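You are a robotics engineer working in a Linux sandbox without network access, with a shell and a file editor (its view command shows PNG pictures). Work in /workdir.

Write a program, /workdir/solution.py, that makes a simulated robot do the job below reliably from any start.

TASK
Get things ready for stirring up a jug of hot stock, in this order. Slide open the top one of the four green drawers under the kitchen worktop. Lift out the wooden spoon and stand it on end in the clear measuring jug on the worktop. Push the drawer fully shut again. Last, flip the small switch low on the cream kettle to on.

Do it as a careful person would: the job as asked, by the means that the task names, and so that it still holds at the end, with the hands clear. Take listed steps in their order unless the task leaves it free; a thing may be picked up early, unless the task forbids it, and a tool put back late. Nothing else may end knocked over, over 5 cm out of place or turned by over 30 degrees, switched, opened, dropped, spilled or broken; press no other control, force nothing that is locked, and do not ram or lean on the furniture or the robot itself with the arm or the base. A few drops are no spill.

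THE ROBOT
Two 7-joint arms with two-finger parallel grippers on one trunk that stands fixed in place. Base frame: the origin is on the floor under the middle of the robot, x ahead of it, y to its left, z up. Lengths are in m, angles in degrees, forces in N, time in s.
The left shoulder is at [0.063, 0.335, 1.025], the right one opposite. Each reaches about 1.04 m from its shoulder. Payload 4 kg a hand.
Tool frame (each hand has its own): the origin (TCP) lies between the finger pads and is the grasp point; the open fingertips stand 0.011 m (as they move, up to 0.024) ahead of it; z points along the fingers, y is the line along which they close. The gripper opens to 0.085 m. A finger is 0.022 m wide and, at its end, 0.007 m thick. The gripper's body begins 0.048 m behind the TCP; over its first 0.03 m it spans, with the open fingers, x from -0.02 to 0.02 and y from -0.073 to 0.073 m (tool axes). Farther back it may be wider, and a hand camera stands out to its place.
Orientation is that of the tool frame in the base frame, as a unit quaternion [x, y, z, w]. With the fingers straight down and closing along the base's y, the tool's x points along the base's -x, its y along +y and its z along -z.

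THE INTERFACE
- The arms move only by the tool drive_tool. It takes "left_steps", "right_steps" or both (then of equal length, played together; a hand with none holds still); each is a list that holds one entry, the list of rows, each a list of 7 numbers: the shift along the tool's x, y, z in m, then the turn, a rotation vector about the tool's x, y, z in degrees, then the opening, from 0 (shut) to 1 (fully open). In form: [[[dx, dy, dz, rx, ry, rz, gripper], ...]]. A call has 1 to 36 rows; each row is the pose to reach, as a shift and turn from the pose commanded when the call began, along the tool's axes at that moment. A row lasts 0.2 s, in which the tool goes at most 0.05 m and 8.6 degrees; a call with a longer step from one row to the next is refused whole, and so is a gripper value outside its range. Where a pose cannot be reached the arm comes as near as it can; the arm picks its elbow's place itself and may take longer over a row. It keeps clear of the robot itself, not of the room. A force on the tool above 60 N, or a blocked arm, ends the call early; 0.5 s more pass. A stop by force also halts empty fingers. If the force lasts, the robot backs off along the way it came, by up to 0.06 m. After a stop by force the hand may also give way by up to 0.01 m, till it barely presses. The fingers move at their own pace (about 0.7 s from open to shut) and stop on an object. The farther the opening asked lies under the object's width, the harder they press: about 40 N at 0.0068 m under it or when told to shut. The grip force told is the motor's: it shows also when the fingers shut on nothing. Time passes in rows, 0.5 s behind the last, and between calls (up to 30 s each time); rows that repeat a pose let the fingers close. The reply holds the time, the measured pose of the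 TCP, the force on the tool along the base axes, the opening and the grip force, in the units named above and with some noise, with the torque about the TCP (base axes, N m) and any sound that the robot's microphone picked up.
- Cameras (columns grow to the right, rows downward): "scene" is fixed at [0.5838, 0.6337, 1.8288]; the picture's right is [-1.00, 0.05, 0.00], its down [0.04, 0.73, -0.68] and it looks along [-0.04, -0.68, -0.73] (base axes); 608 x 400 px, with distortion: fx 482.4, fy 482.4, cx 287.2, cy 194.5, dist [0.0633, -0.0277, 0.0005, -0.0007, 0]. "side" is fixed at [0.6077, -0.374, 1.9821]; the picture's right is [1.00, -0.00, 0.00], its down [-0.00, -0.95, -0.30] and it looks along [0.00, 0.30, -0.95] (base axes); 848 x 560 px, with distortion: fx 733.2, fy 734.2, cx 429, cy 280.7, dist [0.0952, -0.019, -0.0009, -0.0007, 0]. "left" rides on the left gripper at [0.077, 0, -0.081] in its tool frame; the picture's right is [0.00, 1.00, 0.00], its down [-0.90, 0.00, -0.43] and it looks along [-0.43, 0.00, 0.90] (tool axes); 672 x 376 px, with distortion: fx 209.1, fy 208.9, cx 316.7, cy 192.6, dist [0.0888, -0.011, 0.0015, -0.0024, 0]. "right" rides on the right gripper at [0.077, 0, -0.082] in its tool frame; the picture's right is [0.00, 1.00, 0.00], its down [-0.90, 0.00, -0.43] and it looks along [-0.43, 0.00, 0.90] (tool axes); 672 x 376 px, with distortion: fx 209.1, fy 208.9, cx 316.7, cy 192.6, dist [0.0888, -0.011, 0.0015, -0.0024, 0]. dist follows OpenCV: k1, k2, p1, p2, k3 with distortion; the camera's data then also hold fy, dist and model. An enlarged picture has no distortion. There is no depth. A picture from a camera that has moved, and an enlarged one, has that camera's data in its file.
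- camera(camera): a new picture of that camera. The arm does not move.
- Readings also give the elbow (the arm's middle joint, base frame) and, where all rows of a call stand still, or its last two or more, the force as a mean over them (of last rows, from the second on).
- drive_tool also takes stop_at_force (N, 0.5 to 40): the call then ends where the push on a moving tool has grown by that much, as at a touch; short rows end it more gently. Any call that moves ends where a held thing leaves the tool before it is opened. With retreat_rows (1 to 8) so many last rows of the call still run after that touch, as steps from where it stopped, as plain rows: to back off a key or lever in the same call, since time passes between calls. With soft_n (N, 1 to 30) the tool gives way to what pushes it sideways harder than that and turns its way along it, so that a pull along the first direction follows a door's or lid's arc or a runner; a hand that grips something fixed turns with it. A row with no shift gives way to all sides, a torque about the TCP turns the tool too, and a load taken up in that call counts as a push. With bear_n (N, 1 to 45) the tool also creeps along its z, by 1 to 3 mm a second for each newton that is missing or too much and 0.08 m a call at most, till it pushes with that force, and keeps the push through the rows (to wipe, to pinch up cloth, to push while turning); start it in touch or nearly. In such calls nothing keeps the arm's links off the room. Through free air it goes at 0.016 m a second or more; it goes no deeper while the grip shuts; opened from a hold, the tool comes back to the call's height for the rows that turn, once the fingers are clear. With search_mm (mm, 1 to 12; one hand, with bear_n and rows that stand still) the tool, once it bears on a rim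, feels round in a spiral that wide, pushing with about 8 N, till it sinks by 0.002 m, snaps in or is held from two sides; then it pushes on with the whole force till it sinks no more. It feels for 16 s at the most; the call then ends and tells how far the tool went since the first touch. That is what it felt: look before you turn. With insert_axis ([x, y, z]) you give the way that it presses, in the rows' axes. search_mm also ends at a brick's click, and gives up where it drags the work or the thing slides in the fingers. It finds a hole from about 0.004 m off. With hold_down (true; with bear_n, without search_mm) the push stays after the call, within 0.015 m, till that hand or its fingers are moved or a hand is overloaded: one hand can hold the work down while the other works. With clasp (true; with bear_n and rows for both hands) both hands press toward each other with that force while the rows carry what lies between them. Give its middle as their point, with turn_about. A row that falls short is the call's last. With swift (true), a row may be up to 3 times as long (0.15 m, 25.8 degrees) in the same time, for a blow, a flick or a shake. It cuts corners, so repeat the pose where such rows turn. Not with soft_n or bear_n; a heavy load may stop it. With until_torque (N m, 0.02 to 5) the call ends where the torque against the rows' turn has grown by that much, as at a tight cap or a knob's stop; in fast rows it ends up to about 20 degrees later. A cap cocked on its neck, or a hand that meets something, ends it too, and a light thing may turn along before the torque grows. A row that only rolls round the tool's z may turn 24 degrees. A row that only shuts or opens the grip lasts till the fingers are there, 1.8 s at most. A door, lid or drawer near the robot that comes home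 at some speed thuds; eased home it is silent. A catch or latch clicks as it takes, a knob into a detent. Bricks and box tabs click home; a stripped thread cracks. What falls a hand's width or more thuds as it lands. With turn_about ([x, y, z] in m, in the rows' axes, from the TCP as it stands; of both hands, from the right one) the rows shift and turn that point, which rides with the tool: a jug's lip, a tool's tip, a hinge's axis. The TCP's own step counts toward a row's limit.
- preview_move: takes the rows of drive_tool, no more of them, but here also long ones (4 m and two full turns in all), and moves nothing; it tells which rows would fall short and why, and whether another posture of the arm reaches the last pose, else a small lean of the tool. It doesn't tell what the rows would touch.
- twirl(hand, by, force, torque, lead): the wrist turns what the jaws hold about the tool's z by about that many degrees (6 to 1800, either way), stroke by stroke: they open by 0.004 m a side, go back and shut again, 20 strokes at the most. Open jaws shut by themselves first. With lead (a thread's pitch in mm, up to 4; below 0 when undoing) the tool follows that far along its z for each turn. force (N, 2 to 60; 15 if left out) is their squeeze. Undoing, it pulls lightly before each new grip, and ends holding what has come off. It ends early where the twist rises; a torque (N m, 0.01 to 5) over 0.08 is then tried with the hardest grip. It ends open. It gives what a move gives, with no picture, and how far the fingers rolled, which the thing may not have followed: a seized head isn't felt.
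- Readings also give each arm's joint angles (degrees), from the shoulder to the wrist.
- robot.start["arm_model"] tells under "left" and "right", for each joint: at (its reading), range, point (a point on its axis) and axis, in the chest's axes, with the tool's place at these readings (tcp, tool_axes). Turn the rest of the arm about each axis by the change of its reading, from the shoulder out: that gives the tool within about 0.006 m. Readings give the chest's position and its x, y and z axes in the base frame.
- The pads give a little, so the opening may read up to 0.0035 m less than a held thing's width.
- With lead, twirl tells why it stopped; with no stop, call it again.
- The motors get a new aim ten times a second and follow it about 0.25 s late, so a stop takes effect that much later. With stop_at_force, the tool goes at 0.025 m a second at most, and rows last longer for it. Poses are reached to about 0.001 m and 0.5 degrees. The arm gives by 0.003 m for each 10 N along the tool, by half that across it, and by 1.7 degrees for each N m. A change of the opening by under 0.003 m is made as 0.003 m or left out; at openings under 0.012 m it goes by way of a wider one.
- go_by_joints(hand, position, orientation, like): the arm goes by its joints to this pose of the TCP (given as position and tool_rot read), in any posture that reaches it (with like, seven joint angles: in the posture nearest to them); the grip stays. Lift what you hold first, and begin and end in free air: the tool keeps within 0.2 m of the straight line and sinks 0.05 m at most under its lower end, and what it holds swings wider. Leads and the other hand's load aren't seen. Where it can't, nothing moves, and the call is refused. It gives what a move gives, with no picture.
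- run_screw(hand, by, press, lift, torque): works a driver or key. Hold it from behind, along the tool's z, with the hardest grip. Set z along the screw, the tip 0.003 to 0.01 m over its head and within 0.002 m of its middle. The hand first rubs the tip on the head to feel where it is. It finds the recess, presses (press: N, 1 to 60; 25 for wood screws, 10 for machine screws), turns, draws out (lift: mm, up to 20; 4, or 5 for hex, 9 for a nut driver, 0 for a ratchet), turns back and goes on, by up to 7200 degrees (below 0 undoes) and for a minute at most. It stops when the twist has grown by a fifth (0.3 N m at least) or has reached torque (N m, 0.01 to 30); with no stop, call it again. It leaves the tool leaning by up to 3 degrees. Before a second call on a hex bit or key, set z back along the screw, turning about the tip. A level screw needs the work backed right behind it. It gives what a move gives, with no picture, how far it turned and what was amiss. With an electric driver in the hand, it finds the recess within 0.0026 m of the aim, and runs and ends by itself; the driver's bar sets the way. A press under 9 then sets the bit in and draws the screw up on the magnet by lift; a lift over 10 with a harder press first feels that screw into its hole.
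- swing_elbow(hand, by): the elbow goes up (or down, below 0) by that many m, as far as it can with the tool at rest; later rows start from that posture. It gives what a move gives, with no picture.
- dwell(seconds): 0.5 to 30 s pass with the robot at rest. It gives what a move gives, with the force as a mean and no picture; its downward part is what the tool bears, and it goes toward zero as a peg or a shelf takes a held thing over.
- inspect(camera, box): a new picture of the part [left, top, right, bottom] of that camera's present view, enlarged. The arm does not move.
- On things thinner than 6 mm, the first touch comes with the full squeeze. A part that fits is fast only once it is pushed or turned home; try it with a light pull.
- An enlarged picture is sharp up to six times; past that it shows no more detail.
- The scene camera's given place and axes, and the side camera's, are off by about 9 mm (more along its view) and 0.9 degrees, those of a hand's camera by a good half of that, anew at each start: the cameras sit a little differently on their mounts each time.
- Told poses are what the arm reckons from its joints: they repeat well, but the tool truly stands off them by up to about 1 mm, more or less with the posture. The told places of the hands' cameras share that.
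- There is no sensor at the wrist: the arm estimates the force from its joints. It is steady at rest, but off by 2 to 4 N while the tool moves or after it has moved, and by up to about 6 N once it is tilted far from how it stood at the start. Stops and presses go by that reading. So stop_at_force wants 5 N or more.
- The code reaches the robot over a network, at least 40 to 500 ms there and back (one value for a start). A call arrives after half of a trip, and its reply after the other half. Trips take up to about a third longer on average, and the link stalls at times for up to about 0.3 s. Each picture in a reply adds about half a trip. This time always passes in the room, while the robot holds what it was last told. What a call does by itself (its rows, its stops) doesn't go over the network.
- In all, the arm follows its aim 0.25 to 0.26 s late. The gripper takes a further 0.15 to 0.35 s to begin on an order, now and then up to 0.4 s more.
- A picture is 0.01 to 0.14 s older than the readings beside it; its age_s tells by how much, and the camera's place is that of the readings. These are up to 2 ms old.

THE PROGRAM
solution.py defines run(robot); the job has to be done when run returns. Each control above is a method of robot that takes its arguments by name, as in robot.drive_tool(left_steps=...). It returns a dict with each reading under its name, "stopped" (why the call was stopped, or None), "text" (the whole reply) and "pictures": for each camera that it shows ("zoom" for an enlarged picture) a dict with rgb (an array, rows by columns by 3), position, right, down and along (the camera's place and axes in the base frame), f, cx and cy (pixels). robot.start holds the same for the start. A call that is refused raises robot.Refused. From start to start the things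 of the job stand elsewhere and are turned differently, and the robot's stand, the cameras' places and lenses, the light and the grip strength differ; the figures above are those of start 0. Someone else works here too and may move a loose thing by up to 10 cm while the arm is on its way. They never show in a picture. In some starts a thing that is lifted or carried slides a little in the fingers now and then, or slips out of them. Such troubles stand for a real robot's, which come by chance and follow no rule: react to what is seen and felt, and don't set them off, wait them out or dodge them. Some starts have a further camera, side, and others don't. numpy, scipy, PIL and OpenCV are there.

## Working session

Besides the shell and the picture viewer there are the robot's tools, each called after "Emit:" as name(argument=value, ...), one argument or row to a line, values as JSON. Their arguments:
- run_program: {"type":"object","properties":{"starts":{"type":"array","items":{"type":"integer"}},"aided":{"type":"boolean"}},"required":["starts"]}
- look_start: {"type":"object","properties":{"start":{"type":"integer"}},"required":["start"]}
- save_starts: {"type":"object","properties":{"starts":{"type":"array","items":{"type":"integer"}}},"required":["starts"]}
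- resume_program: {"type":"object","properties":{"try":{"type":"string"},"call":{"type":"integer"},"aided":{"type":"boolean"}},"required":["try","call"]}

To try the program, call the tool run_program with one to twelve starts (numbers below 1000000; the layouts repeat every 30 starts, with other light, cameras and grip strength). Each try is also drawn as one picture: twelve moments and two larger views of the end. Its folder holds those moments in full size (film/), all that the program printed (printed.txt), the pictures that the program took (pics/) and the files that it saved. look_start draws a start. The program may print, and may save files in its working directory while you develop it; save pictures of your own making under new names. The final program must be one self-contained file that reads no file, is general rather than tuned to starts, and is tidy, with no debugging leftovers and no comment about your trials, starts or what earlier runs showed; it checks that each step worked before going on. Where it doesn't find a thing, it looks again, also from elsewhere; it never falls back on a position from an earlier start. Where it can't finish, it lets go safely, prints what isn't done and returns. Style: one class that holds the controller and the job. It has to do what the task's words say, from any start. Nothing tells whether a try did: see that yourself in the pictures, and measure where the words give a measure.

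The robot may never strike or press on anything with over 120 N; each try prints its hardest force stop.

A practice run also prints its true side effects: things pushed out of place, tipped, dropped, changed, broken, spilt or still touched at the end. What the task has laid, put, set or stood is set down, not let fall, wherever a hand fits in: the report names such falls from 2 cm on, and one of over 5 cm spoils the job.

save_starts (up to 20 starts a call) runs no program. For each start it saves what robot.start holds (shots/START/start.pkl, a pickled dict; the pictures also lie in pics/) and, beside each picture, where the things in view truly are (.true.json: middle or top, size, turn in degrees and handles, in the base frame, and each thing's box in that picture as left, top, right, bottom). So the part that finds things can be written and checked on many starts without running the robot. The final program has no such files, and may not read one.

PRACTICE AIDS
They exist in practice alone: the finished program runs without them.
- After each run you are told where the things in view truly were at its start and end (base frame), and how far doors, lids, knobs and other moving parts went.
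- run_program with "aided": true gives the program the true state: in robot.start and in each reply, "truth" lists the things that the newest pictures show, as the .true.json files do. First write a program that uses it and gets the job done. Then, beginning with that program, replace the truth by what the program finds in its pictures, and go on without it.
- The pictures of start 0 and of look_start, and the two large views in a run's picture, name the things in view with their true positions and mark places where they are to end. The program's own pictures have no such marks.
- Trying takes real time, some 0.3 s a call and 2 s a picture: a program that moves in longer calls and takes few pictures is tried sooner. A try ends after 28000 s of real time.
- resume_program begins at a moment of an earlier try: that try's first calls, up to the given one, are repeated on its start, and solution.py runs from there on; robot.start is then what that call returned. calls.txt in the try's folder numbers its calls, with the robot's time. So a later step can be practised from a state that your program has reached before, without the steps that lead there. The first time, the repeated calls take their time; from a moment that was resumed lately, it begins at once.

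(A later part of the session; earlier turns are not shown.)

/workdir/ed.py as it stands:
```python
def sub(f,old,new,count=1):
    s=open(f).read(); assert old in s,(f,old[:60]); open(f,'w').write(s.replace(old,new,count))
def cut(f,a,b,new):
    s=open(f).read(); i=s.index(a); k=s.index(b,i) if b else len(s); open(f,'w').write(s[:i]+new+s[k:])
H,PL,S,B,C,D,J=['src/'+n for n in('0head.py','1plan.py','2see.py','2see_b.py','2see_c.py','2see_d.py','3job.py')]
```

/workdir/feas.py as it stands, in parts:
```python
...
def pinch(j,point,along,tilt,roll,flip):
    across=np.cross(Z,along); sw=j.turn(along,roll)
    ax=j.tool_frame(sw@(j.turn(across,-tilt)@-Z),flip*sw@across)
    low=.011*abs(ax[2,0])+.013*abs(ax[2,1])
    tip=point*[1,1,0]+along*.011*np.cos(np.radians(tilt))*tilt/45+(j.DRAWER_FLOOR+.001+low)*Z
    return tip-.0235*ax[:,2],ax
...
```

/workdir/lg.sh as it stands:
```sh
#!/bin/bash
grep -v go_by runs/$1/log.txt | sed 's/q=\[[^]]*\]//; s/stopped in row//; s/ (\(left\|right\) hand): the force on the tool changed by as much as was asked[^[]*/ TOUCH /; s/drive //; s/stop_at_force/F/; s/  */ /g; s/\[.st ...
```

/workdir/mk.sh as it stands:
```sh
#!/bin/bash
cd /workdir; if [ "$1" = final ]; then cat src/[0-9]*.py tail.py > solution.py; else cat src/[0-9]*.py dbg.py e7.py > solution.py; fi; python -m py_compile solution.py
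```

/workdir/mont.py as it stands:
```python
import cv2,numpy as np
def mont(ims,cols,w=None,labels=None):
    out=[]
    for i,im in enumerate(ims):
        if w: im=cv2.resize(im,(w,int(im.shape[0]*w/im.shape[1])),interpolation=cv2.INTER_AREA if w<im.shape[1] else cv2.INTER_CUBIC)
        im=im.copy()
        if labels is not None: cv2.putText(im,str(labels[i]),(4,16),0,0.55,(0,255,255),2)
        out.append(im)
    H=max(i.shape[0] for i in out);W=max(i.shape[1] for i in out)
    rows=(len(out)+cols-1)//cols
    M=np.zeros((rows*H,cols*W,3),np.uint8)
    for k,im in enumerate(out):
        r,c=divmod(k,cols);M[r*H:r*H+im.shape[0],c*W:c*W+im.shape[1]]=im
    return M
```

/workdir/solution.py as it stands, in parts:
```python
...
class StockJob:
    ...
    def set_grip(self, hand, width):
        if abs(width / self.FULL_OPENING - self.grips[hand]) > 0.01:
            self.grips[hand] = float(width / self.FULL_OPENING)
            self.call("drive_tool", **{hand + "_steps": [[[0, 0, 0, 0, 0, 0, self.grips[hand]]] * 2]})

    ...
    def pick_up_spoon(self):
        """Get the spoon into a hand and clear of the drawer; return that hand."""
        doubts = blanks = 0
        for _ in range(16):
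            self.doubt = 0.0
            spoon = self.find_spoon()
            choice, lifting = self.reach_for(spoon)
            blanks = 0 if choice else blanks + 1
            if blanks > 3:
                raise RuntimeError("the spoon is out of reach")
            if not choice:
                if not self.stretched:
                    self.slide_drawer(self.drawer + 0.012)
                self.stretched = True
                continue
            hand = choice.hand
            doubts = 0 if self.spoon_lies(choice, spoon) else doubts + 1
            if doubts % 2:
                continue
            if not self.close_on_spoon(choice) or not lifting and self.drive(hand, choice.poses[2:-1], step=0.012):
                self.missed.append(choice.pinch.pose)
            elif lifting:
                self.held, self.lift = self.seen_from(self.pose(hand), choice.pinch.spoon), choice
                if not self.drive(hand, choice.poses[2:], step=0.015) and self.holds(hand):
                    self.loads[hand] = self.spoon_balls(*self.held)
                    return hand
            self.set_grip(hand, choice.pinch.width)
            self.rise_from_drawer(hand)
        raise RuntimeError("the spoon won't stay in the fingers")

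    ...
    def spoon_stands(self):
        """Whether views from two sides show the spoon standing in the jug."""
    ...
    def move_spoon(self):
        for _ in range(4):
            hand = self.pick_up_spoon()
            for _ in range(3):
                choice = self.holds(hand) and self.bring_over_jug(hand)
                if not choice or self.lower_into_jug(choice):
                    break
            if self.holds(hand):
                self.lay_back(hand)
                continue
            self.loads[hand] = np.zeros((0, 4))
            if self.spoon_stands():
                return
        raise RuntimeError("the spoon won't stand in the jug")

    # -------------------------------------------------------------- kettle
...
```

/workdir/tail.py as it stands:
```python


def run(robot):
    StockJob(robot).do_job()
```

Emit:
run_program(
  starts=[215,89],
  aided=true,
)

```text
start 215: the program ran to its end; ended at 465 s after 208 calls; force stops 0; side effects: none; picture: runs/029_start215/film.png
truly, at the start (base frame, m): top new unit drawer middle [0.693, 0.332, 0.778], slid to 0.0 (shut 0.0, open 0.475); measuring jug middle [0.762, 0.012, 0.982], turned 135.0 degrees; kettle switch middle [0.798, 0.136, 0.948], turned to 0.0 degrees (shut 0.0, open 14.0); microwave power dial middle [0.214, 0.506, 1.104], turned to 180.0 degrees (shut 0.0, open 180.0); toaster cancel button middle [0.497, 0.37, 0.948], slid to -0.0 (shut 0.0, open 0.002); toaster browning dial middle [0.537, 0.325, 0.948], turned to 100.0 degrees (shut 0.0, open 250.0); mug middle [0.373, 0.444, 0.957], turned -105.0 degrees; microwave timer dial middle [0.214, 0.506, 1.007], turned to 0.0 degrees (shut 0.0, open 300.0); toaster lever middle [0.593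, 0.424, 1.036], slid to -0.0 (shut 0.0, open 0.076); teaspoon middle [0.585, 0.19, 0.917], turned 145.0 degrees
truly, at the end (base frame, m): top new unit drawer middle [0.693, 0.332, 0.778], slid to 0.0 (shut 0.0, open 0.475); wooden spoon middle [0.774, -0.05, 1.056], turned 94.0 degrees; measuring jug middle [0.762, 0.012, 0.982], turned 135.0 degrees; kettle switch middle [0.798, 0.137, 0.939], turned to 14.0 degrees (shut 0.0, open 14.0); grout float middle [-0.071, -0.806, 0.855], turned 129.0 degrees
truly, parts that move: top new unit drawer slides from 0 (shut) to 475 (open) mm: 0 at the start, 0 to 269.9 on the way, 0 at the end; kettle switch turns from 0 (shut) to 14 (open) degrees: 0 at the start, 0 to 14 on the way, 14 at the end; microwave power dial turns from 0 (shut) to 180 (open) degrees: 180 at the start, 180 to 180 on the way, 180 at the end; toaster cancel button slides from 0 (shut) to 2 (open) mm: -0 at the start, -0 to -0 on the way, -0 at the end; toaster browning dial turns from 0 (shut) to 250 (open) degrees: 100 at the start, 100 to 100 on the way, 100 at the end; microwave timer dial turns from 0 (shut) to 300 (open) degrees: 0 at the start, 0 to 0 on the way, 0 at the end; toaster lever slides from 0 (shut) to 76 (open) mm: -0 at the start, -0 to -0 on the way, -0 at the end; kettle lid turns from 0 (shut) to 82 (open) degrees: -0 at the start, -0 to -0 on the way, -0 at the end
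The spoon stands in the jug, the drawer is shut and the kettle is on.

start 89: the program ran to its end; ended at 405 s after 174 calls; force stops 0; side effects: none; picture: runs/029_start89/film.png
truly, at the start (base frame, m): top new unit drawer middle [0.693, 0.403, 0.778], slid to 0.0 (shut 0.0, open 0.475); measuring jug middle [0.762, 0.082, 0.982], turned 135.0 degrees; kettle switch middle [0.798, 0.206, 0.948], turned to 0.0 degrees (shut 0.0, open 14.0); microwave power dial middle [0.214, 0.576, 1.104], turned to 180.0 degrees (shut 0.0, open 180.0); toaster browning dial middle [0.537, 0.396, 0.948], turned to 100.0 degrees (shut 0.0, open 250.0); toaster cancel button middle [0.497, 0.441, 0.948], slid to -0.0 (shut 0.0, open 0.002); teaspoon middle [0.585, 0.26, 0.917], turned 145.0 degrees
truly, at the end (base frame, m): top new unit drawer middle [0.693, 0.403, 0.778], slid to 0.0 (shut 0.0, open 0.475); wooden spoon middle [0.774, 0.021, 1.057], turned 93.0 degrees; measuring jug middle [0.762, 0.082, 0.982], turned 135.0 degrees; kettle switch middle [0.798, 0.208, 0.939], turned to 14.0 degrees (shut 0.0, open 14.0); grout float middle [-0.071, -0.735, 0.855], turned 129.0 degrees
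truly, parts that move: top new unit drawer slides from 0 (shut) to 475 (open) mm: 0 at the start, 0 to 265.4 on the way, 0 at the end; kettle switch turns from 0 (shut) to 14 (open) degrees: 0 at the start, 0 to 14 on the way, 14 at the end; microwave power dial turns from 0 (shut) to 180 (open) degrees: 180 at the start, 180 to 180 on the way, 180 at the end; toaster browning dial turns from 0 (shut) to 250 (open) degrees: 100 at the start, 100 to 100 on the way, 100 at the end; toaster cancel button slides from 0 (shut) to 2 (open) mm: -0 at the start, -0 to -0 on the way, -0 at the end; kettle lid turns from 0 (shut) to 82 (open) degrees: -0 at the start, -0 to -0 on the way, -0 at the end; toaster lever slides from 0 (shut) to 76 (open) mm: -0 at the start, -0 to -0 on the way, -0 at the end; microwave timer dial turns from 0 (shut) to 300 (open) degrees: 0 at the start, 0 to 0 on the way, 0 at the end
The spoon stands in the jug, the drawer is shut and the kettle is on.
```

```bash
cd /workdir && for r in 029_start215 029_start89; do echo $r; ./lg.sh $r 130 | sed -n '/pick_up_spoon/,/bring_over/p' | grep -v "find_spoon\|spoon_lies\|close_on" | sed 's/ t=[0-9.]*//' | awk '/lying_spoon/{l=$0; next} /pinch/{print l; n=9} n>0{print; n--}'; done
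```

```text
029_start215
>> lying_spoon ([.006,.182,.766],[.79,-.61,.0],[2.9,.38],('true',[.004,.184,.764],[.79,-.62,.02]))
>> pinch left .012 .04 [.018,.165,.783] 4
 #81 l p=[.018 .165 .784] F=[-.7 -.3 .5] w=.0397 {'F': 8} 
 #82 l p=[-.019 .009 .784] F=[.7 1.6 2.2] w=.0397 
 #83 l p=[-.019 .01 .838] F=[-2.4 -.7 -2.7] w=.0397 
 #84 l p=[-.019 .009 .838] F=[-2.3 -.7 -2.5] w=.0853 
 #90 l p=[-.14 -. .979] F=[ .3 -1. -2.3] w=.04 
>> lying_spoon ([-.04,.02,.766],[.99,.11,.0],[5.19,.54],('true',[-.042,.021,.764],[1.0,.09,.02]))
>> pinch left .024 30 .036 [-.022,.022,.786] 8
 #93 l p=[-.052 .018 .838] F=[ 1.6 .3 -1.2] w=.036 
 #94 l p=[-.022 .022 .786] F=[ .1 -.4 -1.7] w=.036 {'F': 8} 
 #95 l p=[-.022 .022 .787] F=[. .3 1.2] w=.0125 
 #96 l p=[-.071 -.059 .787] F=[-1.1 -.7 1.8] w=.0125 
 #97 l p=[-.071 -.059 .787] F=[-.9 -1.1 .4] w=.036 
 #98 l p=[-.087 -.082 .834] F=[-.4 1.3 .3] w=.036 
 #99 l p=[-.087 -.082 .834] F=[-.4 1.4 .1] w=.0853 
 #103 l p=[-.18 . 1.119] F=[ 1.9 .2 -1.4] w=.0397 
>> lying_spoon ([-.082,-.075,.766],[.57,.82,.0],[16.7,.74],('true',[-.082,-.075,.764],[.56,.83,.02]))
>> pinch left .11 .04 [-.007,.008,.785] 4
 #108 l p=[-.006 .007 .785] F=[ .4 1.2 -2.7] w=.0397 {'F': 8} 
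 #109 l p=[-.046 .035 .785] F=[ .7 -.4 -3.4] w=.0397 
 #110 l p=[-.054 .04 .839] F=[ 1. -.8 -2.1] w=.0397 
 #111 l p=[-.054 .04 .839] F=[ 1.1 -.9 -2.1] w=.0853 
 #116 l p=[-.195 .041 1.112] F=[ .1 -.3 -2.4] w=.04 
>> lying_spoon ([-.135,-.054,.766],[.55,.83,.0],[24.87,.75],('true',[-.136,-.057,.764],[.54,.84,.02]))
>> pinch left .04 0 .036 [-.113,-.021,.784] 8
 #119 l p=[-.114 -.021 .844] F=[ 1.7 .8 -.6] w=.036 
 #120 l p=[-.113 -.021 .783] F=[ 1. -.7 1. ] w=.036 {'F': 8} 
 #121 l p=[-.113 -.021 .784] F=[.1 .9 3.2] w=.0125 
 #122 l p=[-.102 -.11 .784] F=[1.3 1.1 2. ] w=.0125 
 #123 l p=[-.103 -.11 .783] F=[ 1.7 .8 -.3] w=.036 
 #124 l p=[-.103 -.11 .839] F=[ .2 -.6 -.5] w=.036 
 #125 l p=[-.103 -.11 .838] F=[ .1 -.8 -.4] w=.0853 
 #128 l p=[-.195 .04 1.112] F=[ .8 -.2 -.7] w=.04 
>> lying_spoon ([-.103,-.153,.766],[.02,1.0,.0],[28.06,.8],('true',[-.101,-.153,.764],[.0,1.0,.02]))
>> pinch left .08 15 .036 [-.102,-.076,.786] 5
 #132 l p=[-.102 -.092 .843] F=[-2.5 -.5 -.6] w=.036 
 #133 l p=[-.101 -.076 .785] F=[-.7 -1.6 1.4] w=.036 {'F': 8} 
 #134 l p=[-.101 -.076 .786] F=[-.4 -2. 2.4] w=.0125 
 #135 l p=[-.102 -.077 .935] F=[ .2 -.2 .3] w=.0125 
>> bring_over_jug
029_start89
>> lying_spoon ([.004,.082,.766],[.95,-.3,.0],[3.91,.63],('true',[.004,.085,.764],[.95,-.32,.02]))
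>> pinch right .012 .04 [.013,.071,.783] 4
 #54 r p=[.014 .071 .784] F=[-.5 1.5 1.1] w=.0403 {'F': 8} 
 #55 r p=[ .012 -.011 .783] F=[ 1.2 .8 -1.2] w=.0403 
 #56 r p=[-.02 -.013 .828] F=[ 1.1 .2 -.6] w=.0403 
 #57 r p=[-.02 -.013 .827] F=[ 1.1 -.6 -1.2] w=.0853 
 #65 r p=[-.15 -.041 .966] F=[ .1 -.2 .8] w=.0403 
>> lying_spoon ([-.01,-.0,.766],[1.0,.06,.0],[2.96,.42],('true',[-.01,.001,.764],[1.0,.05,.02]))
>> pinch right .016 40 .036 [-.002,.0,.785] 8
 #69 r p=[-.041 -.002 .831] F=[ .4 -.4 .2] w=.0364 
 #70 r p=[-.002 .001 .784] F=[ .3 -.8 . ] w=.0364 {'F': 8} 
 #71 r p=[-.002 .001 .785] F=[ 2.2 -2. . ] w=.0127 
 #72 r p=[-.062 -.073 .786] F=[-.9 1.4 -.6] w=.0125 
 #73 r p=[-.062 -.073 .786] F=[-.8 1.3 -.7] w=.0359 
 #74 r p=[-.068 -.08 .84 ] F=[1. . .2] w=.0359 
 #75 r p=[-.068 -.08 .84 ] F=[.1 .4 .1] w=.0853 
 #82 r p=[-.15 -.041 .966] F=[ 1.1 -.4 -.4] w=.04 
>> lying_spoon ([-.071,-.084,.766],[.57,.82,.0],[11.99,.53],('true',[-.066,-.078,.765],[.56,.83,.02]))
>> pinch right .04 30 .036 [-.051,-.056,.786] 8
 #86 r p=[-.069 -.081 .837] F=[1.1 .8 .3] w=.0359 
 #87 r p=[-.052 -.056 .786] F=[-1.3 -.6 -.3] w=.0359 {'F': 8} 
 #88 r p=[-.052 -.056 .786] F=[-1.5 -.6 -.3] w=.0125 
 #89 r p=[-.1 -.117 .788] F=[ .8 .5 -.3] w=.0125 
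 #90 r p=[-.1 -.117 .788] F=[ .9 .8 -.7] w=.0359 
 #91 r p=[-.1 -.144 .835] F=[-.2 1.5 .3] w=.0359 
 #92 r p=[-.1 -.144 .835] F=[-2.4 1.4 -.1] w=.0853 
 #96 r p=[-.229 -.057 1.092] F=[ 1.8 -.7 -1.4] w=.0395 
>> lying_spoon ([-.099,-.147,.766],[.0,1.0,.0],[29.61,.81],('true',[-.1,-.144,.764],[-.0,1.0,.02]))
>> pinch right .08 15 .036 [-.099,-.07,.786] 5
 #100 r p=[-.099 -.086 .843] F=[-.7 -1.7 .7] w=.0356 
 #101 r p=[-.098 -.071 .786] F=[-1.4 -2.1 1. ] w=.0356 {'F': 8} 
 #102 r p=[-.098 -.071 .786] F=[-1.6 -2.1 1.4] w=.0125 
 #103 r p=[-.099 -.07 .936] F=[-.2 .2 -.1] w=.0125 
>> bring_over_jug
```

```bash
cd /workdir && python - <<'E'
from ed import *
sub(J,'''                    return hand
            self.set_grip(hand, choice.pinch.width)''','''                    return hand
                print("The spoon slipped from the fingers as it was lifted; looking for it again.")
            self.set_grip(hand, choice.pinch.width)''')
sub(J,'''            if self.spoon_stands():
                return
''','''            if self.spoon_stands():
                return
            print("The spoon doesn't stand in the jug; looking for it again.")
''')
E
cp -r src src_bak7; ./mk.sh final; md5sum solution.py; wc -l solution.py; awk 'length>120' solution.py | wc -l; python -m pyflakes solution.py 2>&1 | head
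```

```text
a9e743add00c58999349fed92f7dd6ed  solution.py
1686 solution.py
0
python3.13: No module named pyflakes
```

Emit:
run_program(
  starts=[245],
)

```text
start 245: the program ran to its end; ended at 380 s after 164 calls; force stops 0; side effects: none; picture: runs/030_start245/film.png
truly, at the start (base frame, m): top new unit drawer middle [0.693, 0.332, 0.778], slid to 0.0 (shut 0.0, open 0.475); measuring jug middle [0.762, 0.012, 0.982], turned 135.0 degrees; kettle switch middle [0.798, 0.136, 0.948], turned to 0.0 degrees (shut 0.0, open 14.0); microwave power dial middle [0.214, 0.506, 1.104], turned to 180.0 degrees (shut 0.0, open 180.0); toaster cancel button middle [0.497, 0.37, 0.948], slid to -0.0 (shut 0.0, open 0.002); toaster browning dial middle [0.537, 0.325, 0.948], turned to 100.0 degrees (shut 0.0, open 250.0); mug middle [0.373, 0.444, 0.957], turned -105.0 degrees; teaspoon middle [0.585, 0.19, 0.917], turned 145.0 degrees; microwave timer dial middle [0.214, 0.506, 1.007], turned to 0.0 degrees (shut 0.0, open 300.0); toaster lever middle [0.593, 0.424, 1.036], slid to -0.0 (shut 0.0, open 0.076)
truly, at the end (base frame, m): top new unit drawer middle [0.693, 0.332, 0.778], slid to 0.0 (shut 0.0, open 0.475); wooden spoon middle [0.749, -0.044, 1.057], turned 61.0 degrees; measuring jug middle [0.762, 0.012, 0.982], turned 135.0 degrees; kettle switch middle [0.798, 0.137, 0.939], turned to 14.0 degrees (shut 0.0, open 14.0); grout float middle [-0.071, -0.806, 0.855], turned 129.0 degrees
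truly, parts that move: top new unit drawer slides from 0 (shut) to 475 (open) mm: 0 at the start, 0 to 269.8 on the way, 0 at the end; kettle switch turns from 0 (shut) to 14 (open) degrees: 0 at the start, 0 to 14 on the way, 14 at the end; microwave power dial turns from 0 (shut) to 180 (open) degrees: 180 at the start, 180 to 180 on the way, 180 at the end; toaster cancel button slides from 0 (shut) to 2 (open) mm: -0 at the start, -0 to -0 on the way, -0 at the end; toaster browning dial turns from 0 (shut) to 250 (open) degrees: 100 at the start, 100 to 100 on the way, 100 at the end; microwave timer dial turns from 0 (shut) to 300 (open) degrees: 0 at the start, 0 to 0 on the way, 0 at the end; toaster lever slides from 0 (shut) to 76 (open) mm: -0 at the start, -0 to -0 on the way, -0 at the end; kettle lid turns from 0 (shut) to 82 (open) degrees: -0 at the start, -0 to -0 on the way, -0 at the end
The spoon stands in the jug, the drawer is shut and the kettle is on.
```

Emit:
run_program(
  starts=[240,242,243,244,246,247,248,249,254,267,269],
)

```text
start 240: the program ran to its end; ended at 346 s after 128 calls; force stops 0; side effects: none; picture: runs/031_start240/film.png
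truly, at the start (base frame, m): top new unit drawer middle [0.975, 0.095, 0.778], slid to 0.0 (shut 0.0, open 0.475); measuring jug middle [0.797, -0.18, 0.982], turned 90.0 degrees; kettle switch middle [0.91, -0.118, 0.948], turned to 0.0 degrees (shut 0.0, open 14.0)
truly, at the end (base frame, m): top new unit drawer middle [0.975, 0.095, 0.778], slid to 0.0 (shut 0.0, open 0.475); wooden spoon middle [0.763, -0.233, 1.057], turned 41.0 degrees; measuring jug middle [0.797, -0.18, 0.982], turned 90.0 degrees; kettle switch middle [0.911, -0.117, 0.939], turned to 14.0 degrees (shut 0.0, open 14.0)
truly, parts that move: top new unit drawer slides from 0 (shut) to 475 (open) mm: 0 at the start, 0 to 458.3 on the way, 0 at the end; kettle switch turns from 0 (shut) to 14 (open) degrees: 0 at the start, 0 to 14 on the way, 14 at the end; kettle lid turns from 0 (shut) to 82 (open) degrees: -0 at the start, -0 to -0 on the way, -0 at the end; toaster browning dial turns from 0 (shut) to 250 (open) degrees: 100 at the start, 100 to 100 on the way, 100 at the end; toaster lever slides from 0 (shut) to 76 (open) mm: -0 at the start, -0 to -0 on the way, -0 at the end; toaster cancel button slides from 0 (shut) to 2 (open) mm: -0 at the start, -0 to -0 on the way, -0 at the end; microwave power dial turns from 0 (shut) to 180 (open) degrees: 180 at the start, 180 to 180 on the way, 180 at the end; microwave timer dial turns from 0 (shut) to 300 (open) degrees: 0 at the start, 0 to 0 on the way, 0 at the end
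The spoon stands in the jug, the drawer is shut and the kettle is on.

start 242: the program ran to its end; ended at 538 s after 214 calls; force stops 0; side effects: none; picture: runs/031_start242/film.png
truly, at the start (base frame, m): top new unit drawer middle [0.65, -0.658, 0.778], slid to 0.0 (shut 0.0, open 0.475); measuring jug middle [0.33, -0.726, 0.982], turned 45.0 degrees; kettle switch middle [0.454, -0.763, 0.948], turned to 0.0 degrees (shut 0.0, open 14.0); teaspoon middle [0.508, -0.55, 0.917], turned 55.0 degrees
truly, at the end (base frame, m): top new unit drawer middle [0.65, -0.658, 0.778], slid to 0.0 (shut 0.0, open 0.475); wooden spoon middle [0.274, -0.713, 1.058], turned -24.0 degrees; measuring jug middle [0.33, -0.726, 0.982], turned 45.0 degrees; kettle switch middle [0.455, -0.763, 0.939], turned to 14.0 degrees (shut 0.0, open 14.0)
truly, parts that move: top new unit drawer slides from 0 (shut) to 475 (open) mm: 0 at the start, 0 to 279.6 on the way, 0 at the end; kettle switch turns from 0 (shut) to 14 (open) degrees: 0 at the start, 0 to 14 on the way, 14 at the end; toaster browning dial turns from 0 (shut) to 250 (open) degrees: 100 at the start, 100 to 100 on the way, 100 at the end; kettle lid turns from 0 (shut) to 82 (open) degrees: -0 at the start, -0 to -0 on the way, -0 at the end; toaster cancel button slides from 0 (shut) to 2 (open) mm: -0 at the start, -0 to -0 on the way, -0 at the end; second new unit drawer slides from 0 (shut) to 475 (open) mm: 0 at the start, 0 to 0 on the way, 0 at the end; toaster lever slides from 0 (shut) to 76 (open) mm: -0 at the start, -0 to -0 on the way, -0 at the end; third new unit drawer slides from 0 (shut) to 475 (open) mm: 0 at the start, 0 to 0 on the way, 0 at the end
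The spoon stands in the jug, the drawer is shut and the kettle is on.

start 243: the program ran to its end; ended at 388 s after 143 calls; force stops 0; side effects: none; picture: runs/031_start243/film.png
truly, at the start (base frame, m): top new unit drawer middle [0.725, 0.045, 0.778], slid to 0.0 (shut 0.0, open 0.475); measuring jug middle [0.547, -0.23, 0.982], turned 90.0 degrees; kettle switch middle [0.66, -0.168, 0.948], turned to 0.0 degrees (shut 0.0, open 14.0); teaspoon middle [0.548, 0.02, 0.917], turned 100.0 degrees; toaster browning dial middle [0.61, 0.15, 0.948], turned to 100.0 degrees (shut 0.0, open 250.0); toaster cancel button middle [0.613, 0.21, 0.948], slid to -0.0 (shut 0.0, open 0.002); toaster lever middle [0.719, 0.18, 1.036], slid to -0.0 (shut 0.0, open 0.076); microwave power dial middle [0.508, 0.507, 1.104], turned to 180.0 degrees (shut 0.0, open 180.0); kettle lid middle [0.734, -0.086, 1.125], turned to -0.0 degrees (shut 0.0, open 82.0); mug middle [0.578, 0.35, 0.957], turned -150.0 degrees
truly, at the end (base frame, m): top new unit drawer middle [0.725, 0.045, 0.778], slid to 0.0 (shut 0.0, open 0.475); wooden spoon middle [0.505, -0.273, 1.057], turned 38.0 degrees; measuring jug middle [0.547, -0.23, 0.982], turned 90.0 degrees; kettle switch middle [0.661, -0.167, 0.939], turned to 14.0 degrees (shut 0.0, open 14.0)
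truly, parts that move: top new unit drawer slides from 0 (shut) to 475 (open) mm: 0 at the start, 0 to 335.1 on the way, 0 at the end; kettle switch turns from 0 (shut) to 14 (open) degrees: 0 at the start, 0 to 14 on the way, 14 at the end; toaster browning dial turns from 0 (shut) to 250 (open) degrees: 100 at the start, 100 to 100 on the way, 100 at the end; toaster cancel button slides from 0 (shut) to 2 (open) mm: -0 at the start, -0 to -0 on the way, -0 at the end; toaster lever slides from 0 (shut) to 76 (open) mm: -0 at the start, -0 to -0 on the way, -0 at the end; microwave power dial turns from 0 (shut) to 180 (open) degrees: 180 at the start, 180 to 180 on the way, 180 at the end; kettle lid turns from 0 (shut) to 82 (open) degrees: -0 at the start, -0 to -0 on the way, -0 at the end; kitchen scale tare button slides from 0 (shut) to 2 (open) mm: -0 at the start, -0 to -0 on the way, -0 at the end
The spoon slipped from the fingers as it was lifted; looking for it again.
The spoon stands in the jug, the drawer is shut and the kettle is on.

start 244: the program ran to its end; ended at 330 s after 130 calls; force stops 0; side effects: none; picture: runs/031_start244/film.png
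truly, at the start (base frame, m): top new unit drawer middle [0.975, 0.095, 0.778], slid to 0.0 (shut 0.0, open 0.475); measuring jug middle [0.797, -0.18, 0.982], turned 90.0 degrees; kettle switch middle [0.91, -0.118, 0.948], turned to 0.0 degrees (shut 0.0, open 14.0)
truly, at the end (base frame, m): top new unit drawer middle [0.975, 0.095, 0.778], slid to 0.0 (shut 0.0, open 0.475); wooden spoon middle [0.76, -0.231, 1.057], turned 47.0 degrees; measuring jug middle [0.797, -0.18, 0.982], turned 90.0 degrees; kettle switch middle [0.911, -0.117, 0.939], turned to 14.0 degrees (shut 0.0, open 14.0)
truly, parts that move: top new unit drawer slides from 0 (shut) to 475 (open) mm: 0 at the start, 0 to 458.4 on the way, 0 at the end; kettle switch turns from 0 (shut) to 14 (open) degrees: 0 at the start, 0 to 14 on the way, 14 at the end; kettle lid turns from 0 (shut) to 82 (open) degrees: -0 at the start, -0 to -0 on the way, -0 at the end; toaster browning dial turns from 0 (shut) to 250 (open) degrees: 100 at the start, 100 to 100 on the way, 100 at the end; toaster lever slides from 0 (shut) to 76 (open) mm: -0 at the start, -0 to -0 on the way, -0 at the end; microwave power dial turns from 0 (shut) to 180 (open) degrees: 180 at the start, 180 to 180 on the way, 180 at the end; microwave timer dial turns from 0 (shut) to 300 (open) degrees: 0 at the start, 0 to 0 on the way, 0 at the end; kitchen scale tare button slides from 0 (shut) to 2 (open) mm: -0 at the start, -0 to -0 on the way, -0 at the end
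The spoon stands in the jug, the drawer is shut and the kettle is on.

start 246: the program ran to its end; ended at 337 s after 133 calls; force stops 0; side effects: none; picture: runs/031_start246/film.png
truly, at the start (base frame, m): top new unit drawer middle [1.025, 0.146, 0.778], slid to 0.0 (shut 0.0, open 0.475); measuring jug middle [0.847, -0.13, 0.982], turned 90.0 degrees; kettle switch middle [0.96, -0.068, 0.948], turned to 0.0 degrees (shut 0.0, open 14.0)
truly, at the end (base frame, m): top new unit drawer middle [1.025, 0.146, 0.778], slid to 0.0 (shut 0.0, open 0.475); wooden spoon middle [0.813, -0.182, 1.057], turned 49.0 degrees; measuring jug middle [0.847, -0.13, 0.982], turned 90.0 degrees; kettle switch middle [0.961, -0.067, 0.939], turned to 14.0 degrees (shut 0.0, open 14.0)
truly, parts that move: top new unit drawer slides from 0 (shut) to 475 (open) mm: 0 at the start, 0 to 455.8 on the way, 0 at the end; kettle switch turns from 0 (shut) to 14 (open) degrees: 0 at the start, 0 to 14 on the way, 14 at the end; kettle lid turns from 0 (shut) to 82 (open) degrees: -0 at the start, -0 to -0 on the way, -0 at the end; toaster browning dial turns from 0 (shut) to 250 (open) degrees: 100 at the start, 100 to 100 on the way, 100 at the end; microwave power dial turns from 0 (shut) to 180 (open) degrees: 180 at the start, 180 to 180 on the way, 180 at the end; toaster cancel button slides from 0 (shut) to 2 (open) mm: -0 at the start, -0 to -0 on the way, -0 at the end; microwave timer dial turns from 0 (shut) to 300 (open) degrees: 0 at the start, 0 to 0 on the way, 0 at the end; kitchen scale tare button slides from 0 (shut) to 2 (open) mm: -0 at the start, -0 to -0 on the way, -0 at the end
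The spoon stands in the jug, the drawer is shut and the kettle is on.

start 247: the program ran to its end; ended at 294 s after 112 calls; force stops 0; side effects: none; picture: runs/031_start247/film.png
truly, at the start (base frame, m): top new unit drawer middle [0.925, 0.145, 0.778], slid to 0.0 (shut 0.0, open 0.475); measuring jug middle [0.747, -0.13, 0.982], turned 90.0 degrees; kettle switch middle [0.86, -0.068, 0.948], turned to 0.0 degrees (shut 0.0, open 14.0)
truly, at the end (base frame, m): top new unit drawer middle [0.925, 0.145, 0.778], slid to 0.0001 (shut 0.0, open 0.475); wooden spoon middle [0.715, -0.185, 1.057], turned 39.0 degrees; measuring jug middle [0.747, -0.13, 0.982], turned 90.0 degrees; kettle switch middle [0.861, -0.067, 0.939], turned to 14.0 degrees (shut 0.0, open 14.0)
truly, parts that move: top new unit drawer slides from 0 (shut) to 475 (open) mm: 0 at the start, 0 to 459 on the way, 0.1 at the end; kettle switch turns from 0 (shut) to 14 (open) degrees: 0 at the start, 0 to 14 on the way, 14 at the end; kettle lid turns from 0 (shut) to 82 (open) degrees: -0 at the start, -0 to -0 on the way, -0 at the end; toaster browning dial turns from 0 (shut) to 250 (open) degrees: 100 at the start, 100 to 100 on the way, 100 at the end; toaster lever slides from 0 (shut) to 76 (open) mm: -0 at the start, -0 to -0 on the way, -0 at the end; microwave timer dial turns from 0 (shut) to 300 (open) degrees: 0 at the start, 0 to 0 on the way, 0 at the end; microwave door turns from 0 (shut) to 100 (open) degrees: 0 at the start, 0 to 0 on the way, 0 at the end; kitchen scale tare button slides from 0 (shut) to 2 (open) mm: -0 at the start, -0 to -0 on the way, -0 at the end
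The spoon stands in the jug, the drawer is shut and the kettle is on.

start 248: the program ran to its end; ended at 301 s after 125 calls; force stops 0; side effects: none; picture: runs/031_start248/film.png
truly, at the start (base frame, m): top new unit drawer middle [0.834, 0.332, 0.778], slid to 0.0 (shut 0.0, open 0.475); measuring jug middle [0.903, 0.012, 0.982], turned 135.0 degrees; kettle switch middle [0.939, 0.136, 0.948], turned to 0.0 degrees (shut 0.0, open 14.0); microwave power dial middle [0.355, 0.506, 1.104], turned to 180.0 degrees (shut 0.0, open 180.0); microwave timer dial middle [0.355, 0.506, 1.007], turned to 0.0 degrees (shut 0.0, open 300.0); mug middle [0.515, 0.444, 0.957], turned -105.0 degrees
truly, at the end (base frame, m): top new unit drawer middle [0.834, 0.332, 0.778], slid to 0.0 (shut 0.0, open 0.475); wooden spoon middle [0.916, -0.05, 1.057], turned 91.0 degrees; measuring jug middle [0.903, 0.012, 0.982], turned 135.0 degrees; kettle switch middle [0.939, 0.137, 0.939], turned to 14.0 degrees (shut 0.0, open 14.0); microwave door middle [0.212, 0.687, 1.051], turned to 0.0 degrees (shut 0.0, open 100.0); grout float middle [0.071, -0.806, 0.855], turned 129.0 degrees; microwave power dial middle [0.355, 0.506, 1.104], turned to 180.0 degrees (shut 0.0, open 180.0); side plate middle [0.379, 0.775, 1.19], turned 135.0 degrees; slice of bread middle [0.379, 0.776, 1.193]; microwave timer dial middle [0.355, 0.506, 1.007], turned to 0.0 degrees (shut 0.0, open 300.0)
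truly, parts that move: top new unit drawer slides from 0 (shut) to 475 (open) mm: 0 at the start, 0 to 459.5 on the way, 0 at the end; kettle switch turns from 0 (shut) to 14 (open) degrees: 0 at the start, 0 to 14 on the way, 14 at the end; microwave power dial turns from 0 (shut) to 180 (open) degrees: 180 at the start, 180 to 180 on the way, 180 at the end; microwave timer dial turns from 0 (shut) to 300 (open) degrees: 0 at the start, 0 to 0 on the way, 0 at the end; kettle lid turns from 0 (shut) to 82 (open) degrees: -0 at the start, -0 to -0 on the way, -0 at the end; toaster lever slides from 0 (shut) to 76 (open) mm: -0 at the start, -0 to -0 on the way, -0 at the end; toaster browning dial turns from 0 (shut) to 250 (open) degrees: 100 at the start, 100 to 100 on the way, 100 at the end; toaster cancel button slides from 0 (shut) to 2 (open) mm: -0 at the start, -0 to -0 on the way, -0 at the end
The spoon stands in the jug, the drawer is shut and the kettle is on.

start 249: the program ran to its end; ended at 377 s after 154 calls; force stops 0; side effects: none; picture: runs/031_start249/film.png
truly, at the start (base frame, m): top new unit drawer middle [0.686, -0.552, 0.778], slid to 0.0 (shut 0.0, open 0.475); measuring jug middle [0.365, -0.62, 0.982], turned 45.0 degrees; kettle switch middle [0.489, -0.657, 0.948], turned to 0.0 degrees (shut 0.0, open 14.0); teaspoon middle [0.543, -0.444, 0.917], turned 55.0 degrees; kettle lid middle [0.599, -0.65, 1.125], turned to -0.0 degrees (shut 0.0, open 82.0)
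truly, at the end (base frame, m): top new unit drawer middle [0.686, -0.552, 0.778], slid to 0.0 (shut 0.0, open 0.475); wooden spoon middle [0.307, -0.616, 1.057], turned -17.0 degrees; measuring jug middle [0.365, -0.62, 0.982], turned 45.0 degrees; kettle switch middle [0.49, -0.656, 0.939], turned to 14.0 degrees (shut 0.0, open 14.0); grout float middle [-0.453, 0.212, 0.855], turned 39.0 degrees
truly, parts that move: top new unit drawer slides from 0 (shut) to 475 (open) mm: 0 at the start, 0 to 250.4 on the way, 0 at the end; kettle switch turns from 0 (shut) to 14 (open) degrees: 0 at the start, 0 to 14 on the way, 14 at the end; kettle lid turns from 0 (shut) to 82 (open) degrees: -0 at the start, -0 to -0 on the way, -0 at the end; kitchen scale tare button slides from 0 (shut) to 2 (open) mm: -0 at the start, -0 to -0 on the way, -0 at the end; toaster browning dial turns from 0 (shut) to 250 (open) degrees: 100 at the start, 100 to 100 on the way, 100 at the end; toaster cancel button slides from 0 (shut) to 2 (open) mm: -0 at the start, -0 to -0 on the way, -0 at the end; toaster lever slides from 0 (shut) to 76 (open) mm: -0 at the start, -0 to -0 on the way, -0 at the end; second new unit drawer slides from 0 (shut) to 475 (open) mm: 0 at the start, 0 to 0 on the way, 0 at the end
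The spoon stands in the jug, the drawer is shut and the kettle is on.

start 254: the program ran to its end; ended at 321 s after 124 calls; force stops 0; side effects: none; picture: runs/031_start254/film.png
truly, at the start (base frame, m): top new unit drawer middle [0.925, 0.095, 0.778], slid to 0.0 (shut 0.0, open 0.475); measuring jug middle [0.747, -0.18, 0.982], turned 90.0 degrees; kettle switch middle [0.86, -0.118, 0.948], turned to 0.0 degrees (shut 0.0, open 14.0)
truly, at the end (base frame, m): top new unit drawer middle [0.925, 0.095, 0.778], slid to 0.0 (shut 0.0, open 0.475); wooden spoon middle [0.713, -0.233, 1.057], turned 49.0 degrees; measuring jug middle [0.747, -0.18, 0.982], turned 90.0 degrees; kettle switch middle [0.861, -0.117, 0.939], turned to 14.0 degrees (shut 0.0, open 14.0)
truly, parts that move: top new unit drawer slides from 0 (shut) to 475 (open) mm: 0 at the start, 0 to 459 on the way, 0 at the end; kettle switch turns from 0 (shut) to 14 (open) degrees: 0 at the start, 0 to 14 on the way, 14 at the end; kettle lid turns from 0 (shut) to 82 (open) degrees: -0 at the start, -0 to -0 on the way, -0 at the end; toaster browning dial turns from 0 (shut) to 250 (open) degrees: 100 at the start, 100 to 100 on the way, 100 at the end; toaster lever slides from 0 (shut) to 76 (open) mm: -0 at the start, -0 to -0 on the way, -0 at the end; toaster cancel button slides from 0 (shut) to 2 (open) mm: -0 at the start, -0 to -0 on the way, -0 at the end; microwave power dial turns from 0 (shut) to 180 (open) degrees: 180 at the start, 180 to 180 on the way, 180 at the end; microwave timer dial turns from 0 (shut) to 300 (open) degrees: 0 at the start, 0 to 0 on the way, 0 at the end
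The spoon stands in the jug, the drawer is shut and the kettle is on.

start 267: the program ran to its end; ended at 495 s after 176 calls; force stops 0; side effects: none; picture: runs/031_start267/film.png
truly, at the start (base frame, m): top new unit drawer middle [0.686, -0.622, 0.778], slid to 0.0 (shut 0.0, open 0.475); measuring jug middle [0.389, -0.64, 0.982], turned 51.0 degrees; kettle switch middle [0.489, -0.727, 0.948], turned to 0.0 degrees (shut 0.0, open 14.0)
truly, at the end (base frame, m): top new unit drawer middle [0.686, -0.622, 0.778], slid to 0.0 (shut 0.0, open 0.475); wooden spoon middle [0.331, -0.635, 1.057], turned -17.0 degrees; measuring jug middle [0.389, -0.64, 0.982], turned 51.0 degrees; kettle switch middle [0.49, -0.727, 0.939], turned to 14.0 degrees (shut 0.0, open 14.0); grout float middle [-0.453, 0.142, 0.855], turned 39.0 degrees; spot board with adhesive middle [-0.247, 0.502, 0.832], turned -135.0 degrees
truly, parts that move: top new unit drawer slides from 0 (shut) to 475 (open) mm: 0 at the start, 0 to 272.6 on the way, 0 at the end; kettle switch turns from 0 (shut) to 14 (open) degrees: 0 at the start, 0 to 14 on the way, 14 at the end; toaster browning dial turns from 0 (shut) to 250 (open) degrees: 100 at the start, 100 to 100 on the way, 100 at the end; toaster cancel button slides from 0 (shut) to 2 (open) mm: -0 at the start, -0 to -0 on the way, -0 at the end; kettle lid turns from 0 (shut) to 82 (open) degrees: -0 at the start, -0 to -0 on the way, -0 at the end; kitchen scale tare button slides from 0 (shut) to 2 (open) mm: -0 at the start, -0 to -0 on the way, -0 at the end; microwave power dial turns from 0 (shut) to 180 (open) degrees: 180 at the start, 180 to 180 on the way, 180 at the end; microwave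 timer dial turns from 0 (shut) to 300 (open) degrees: 0 at the start, 0 to 0 on the way, 0 at the end
The spoon stands in the jug, the drawer is shut and the kettle is on.

start 269: the program ran to its end; ended at 410 s after 171 calls; force stops 0; side effects: none; picture: runs/031_start269/film.png
truly, at the start (base frame, m): top new unit drawer middle [0.693, 0.403, 0.778], slid to 0.0 (shut 0.0, open 0.475); measuring jug middle [0.762, 0.082, 0.982], turned 135.0 degrees; kettle switch middle [0.798, 0.206, 0.948], turned to 0.0 degrees (shut 0.0, open 14.0); microwave power dial middle [0.214, 0.576, 1.104], turned to 180.0 degrees (shut 0.0, open 180.0); toaster cancel button middle [0.497, 0.441, 0.948], slid to -0.0 (shut 0.0, open 0.002); toaster browning dial middle [0.537, 0.396, 0.948], turned to 100.0 degrees (shut 0.0, open 250.0); mug middle [0.373, 0.515, 0.957], turned -105.0 degrees; microwave timer dial middle [0.214, 0.576, 1.007], turned to 0.0 degrees (shut 0.0, open 300.0); teaspoon middle [0.585, 0.26, 0.917], turned 145.0 degrees; toaster lever middle [0.593, 0.494, 1.036], slid to -0.0 (shut 0.0, open 0.076)
truly, at the end (base frame, m): top new unit drawer middle [0.693, 0.403, 0.778], slid to 0.0 (shut 0.0, open 0.475); wooden spoon middle [0.772, 0.021, 1.057], turned 95.0 degrees; measuring jug middle [0.762, 0.082, 0.982], turned 135.0 degrees; kettle switch middle [0.798, 0.208, 0.939], turned to 14.0 degrees (shut 0.0, open 14.0); grout float middle [-0.071, -0.735, 0.855], turned 129.0 degrees
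truly, parts that move: top new unit drawer slides from 0 (shut) to 475 (open) mm: 0 at the start, 0 to 267.2 on the way, 0 at the end; kettle switch turns from 0 (shut) to 14 (open) degrees: 0 at the start, 0 to 14 on the way, 14 at the end; microwave power dial turns from 0 (shut) to 180 (open) degrees: 180 at the start, 180 to 180 on the way, 180 at the end; toaster cancel button slides from 0 (shut) to 2 (open) mm: -0 at the start, -0 to -0 on the way, -0 at the end; toaster browning dial turns from 0 (shut) to 250 (open) degrees: 100 at the start, 100 to 100 on the way, 100 at the end; microwave timer dial turns from 0 (shut) to 300 (open) degrees: 0 at the start, 0 to 0 on the way, 0 at the end; toaster lever slides from 0 (shut) to 76 (open) mm: -0 at the start, -0 to -0 on the way, -0 at the end; kettle lid turns from 0 (shut) to 82 (open) degrees: -0 at the start, -0 to -0 on the way, -0 at the end
The spoon stands in the jug, the drawer is shut and the kettle is on.
```

```bash
cd /workdir
python -c "
import cv2,glob
from mont import mont
fs=sorted(glob.glob('runs/03[01]_*/film.png'))
ims=[cv2.imread(f)[600:1000,0:640] for f in fs]
cv2.imwrite('/tmp/m.png',mont(ims,4,400,[f[9:17] for f in fs]))
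"
```

```text
(no output)
```

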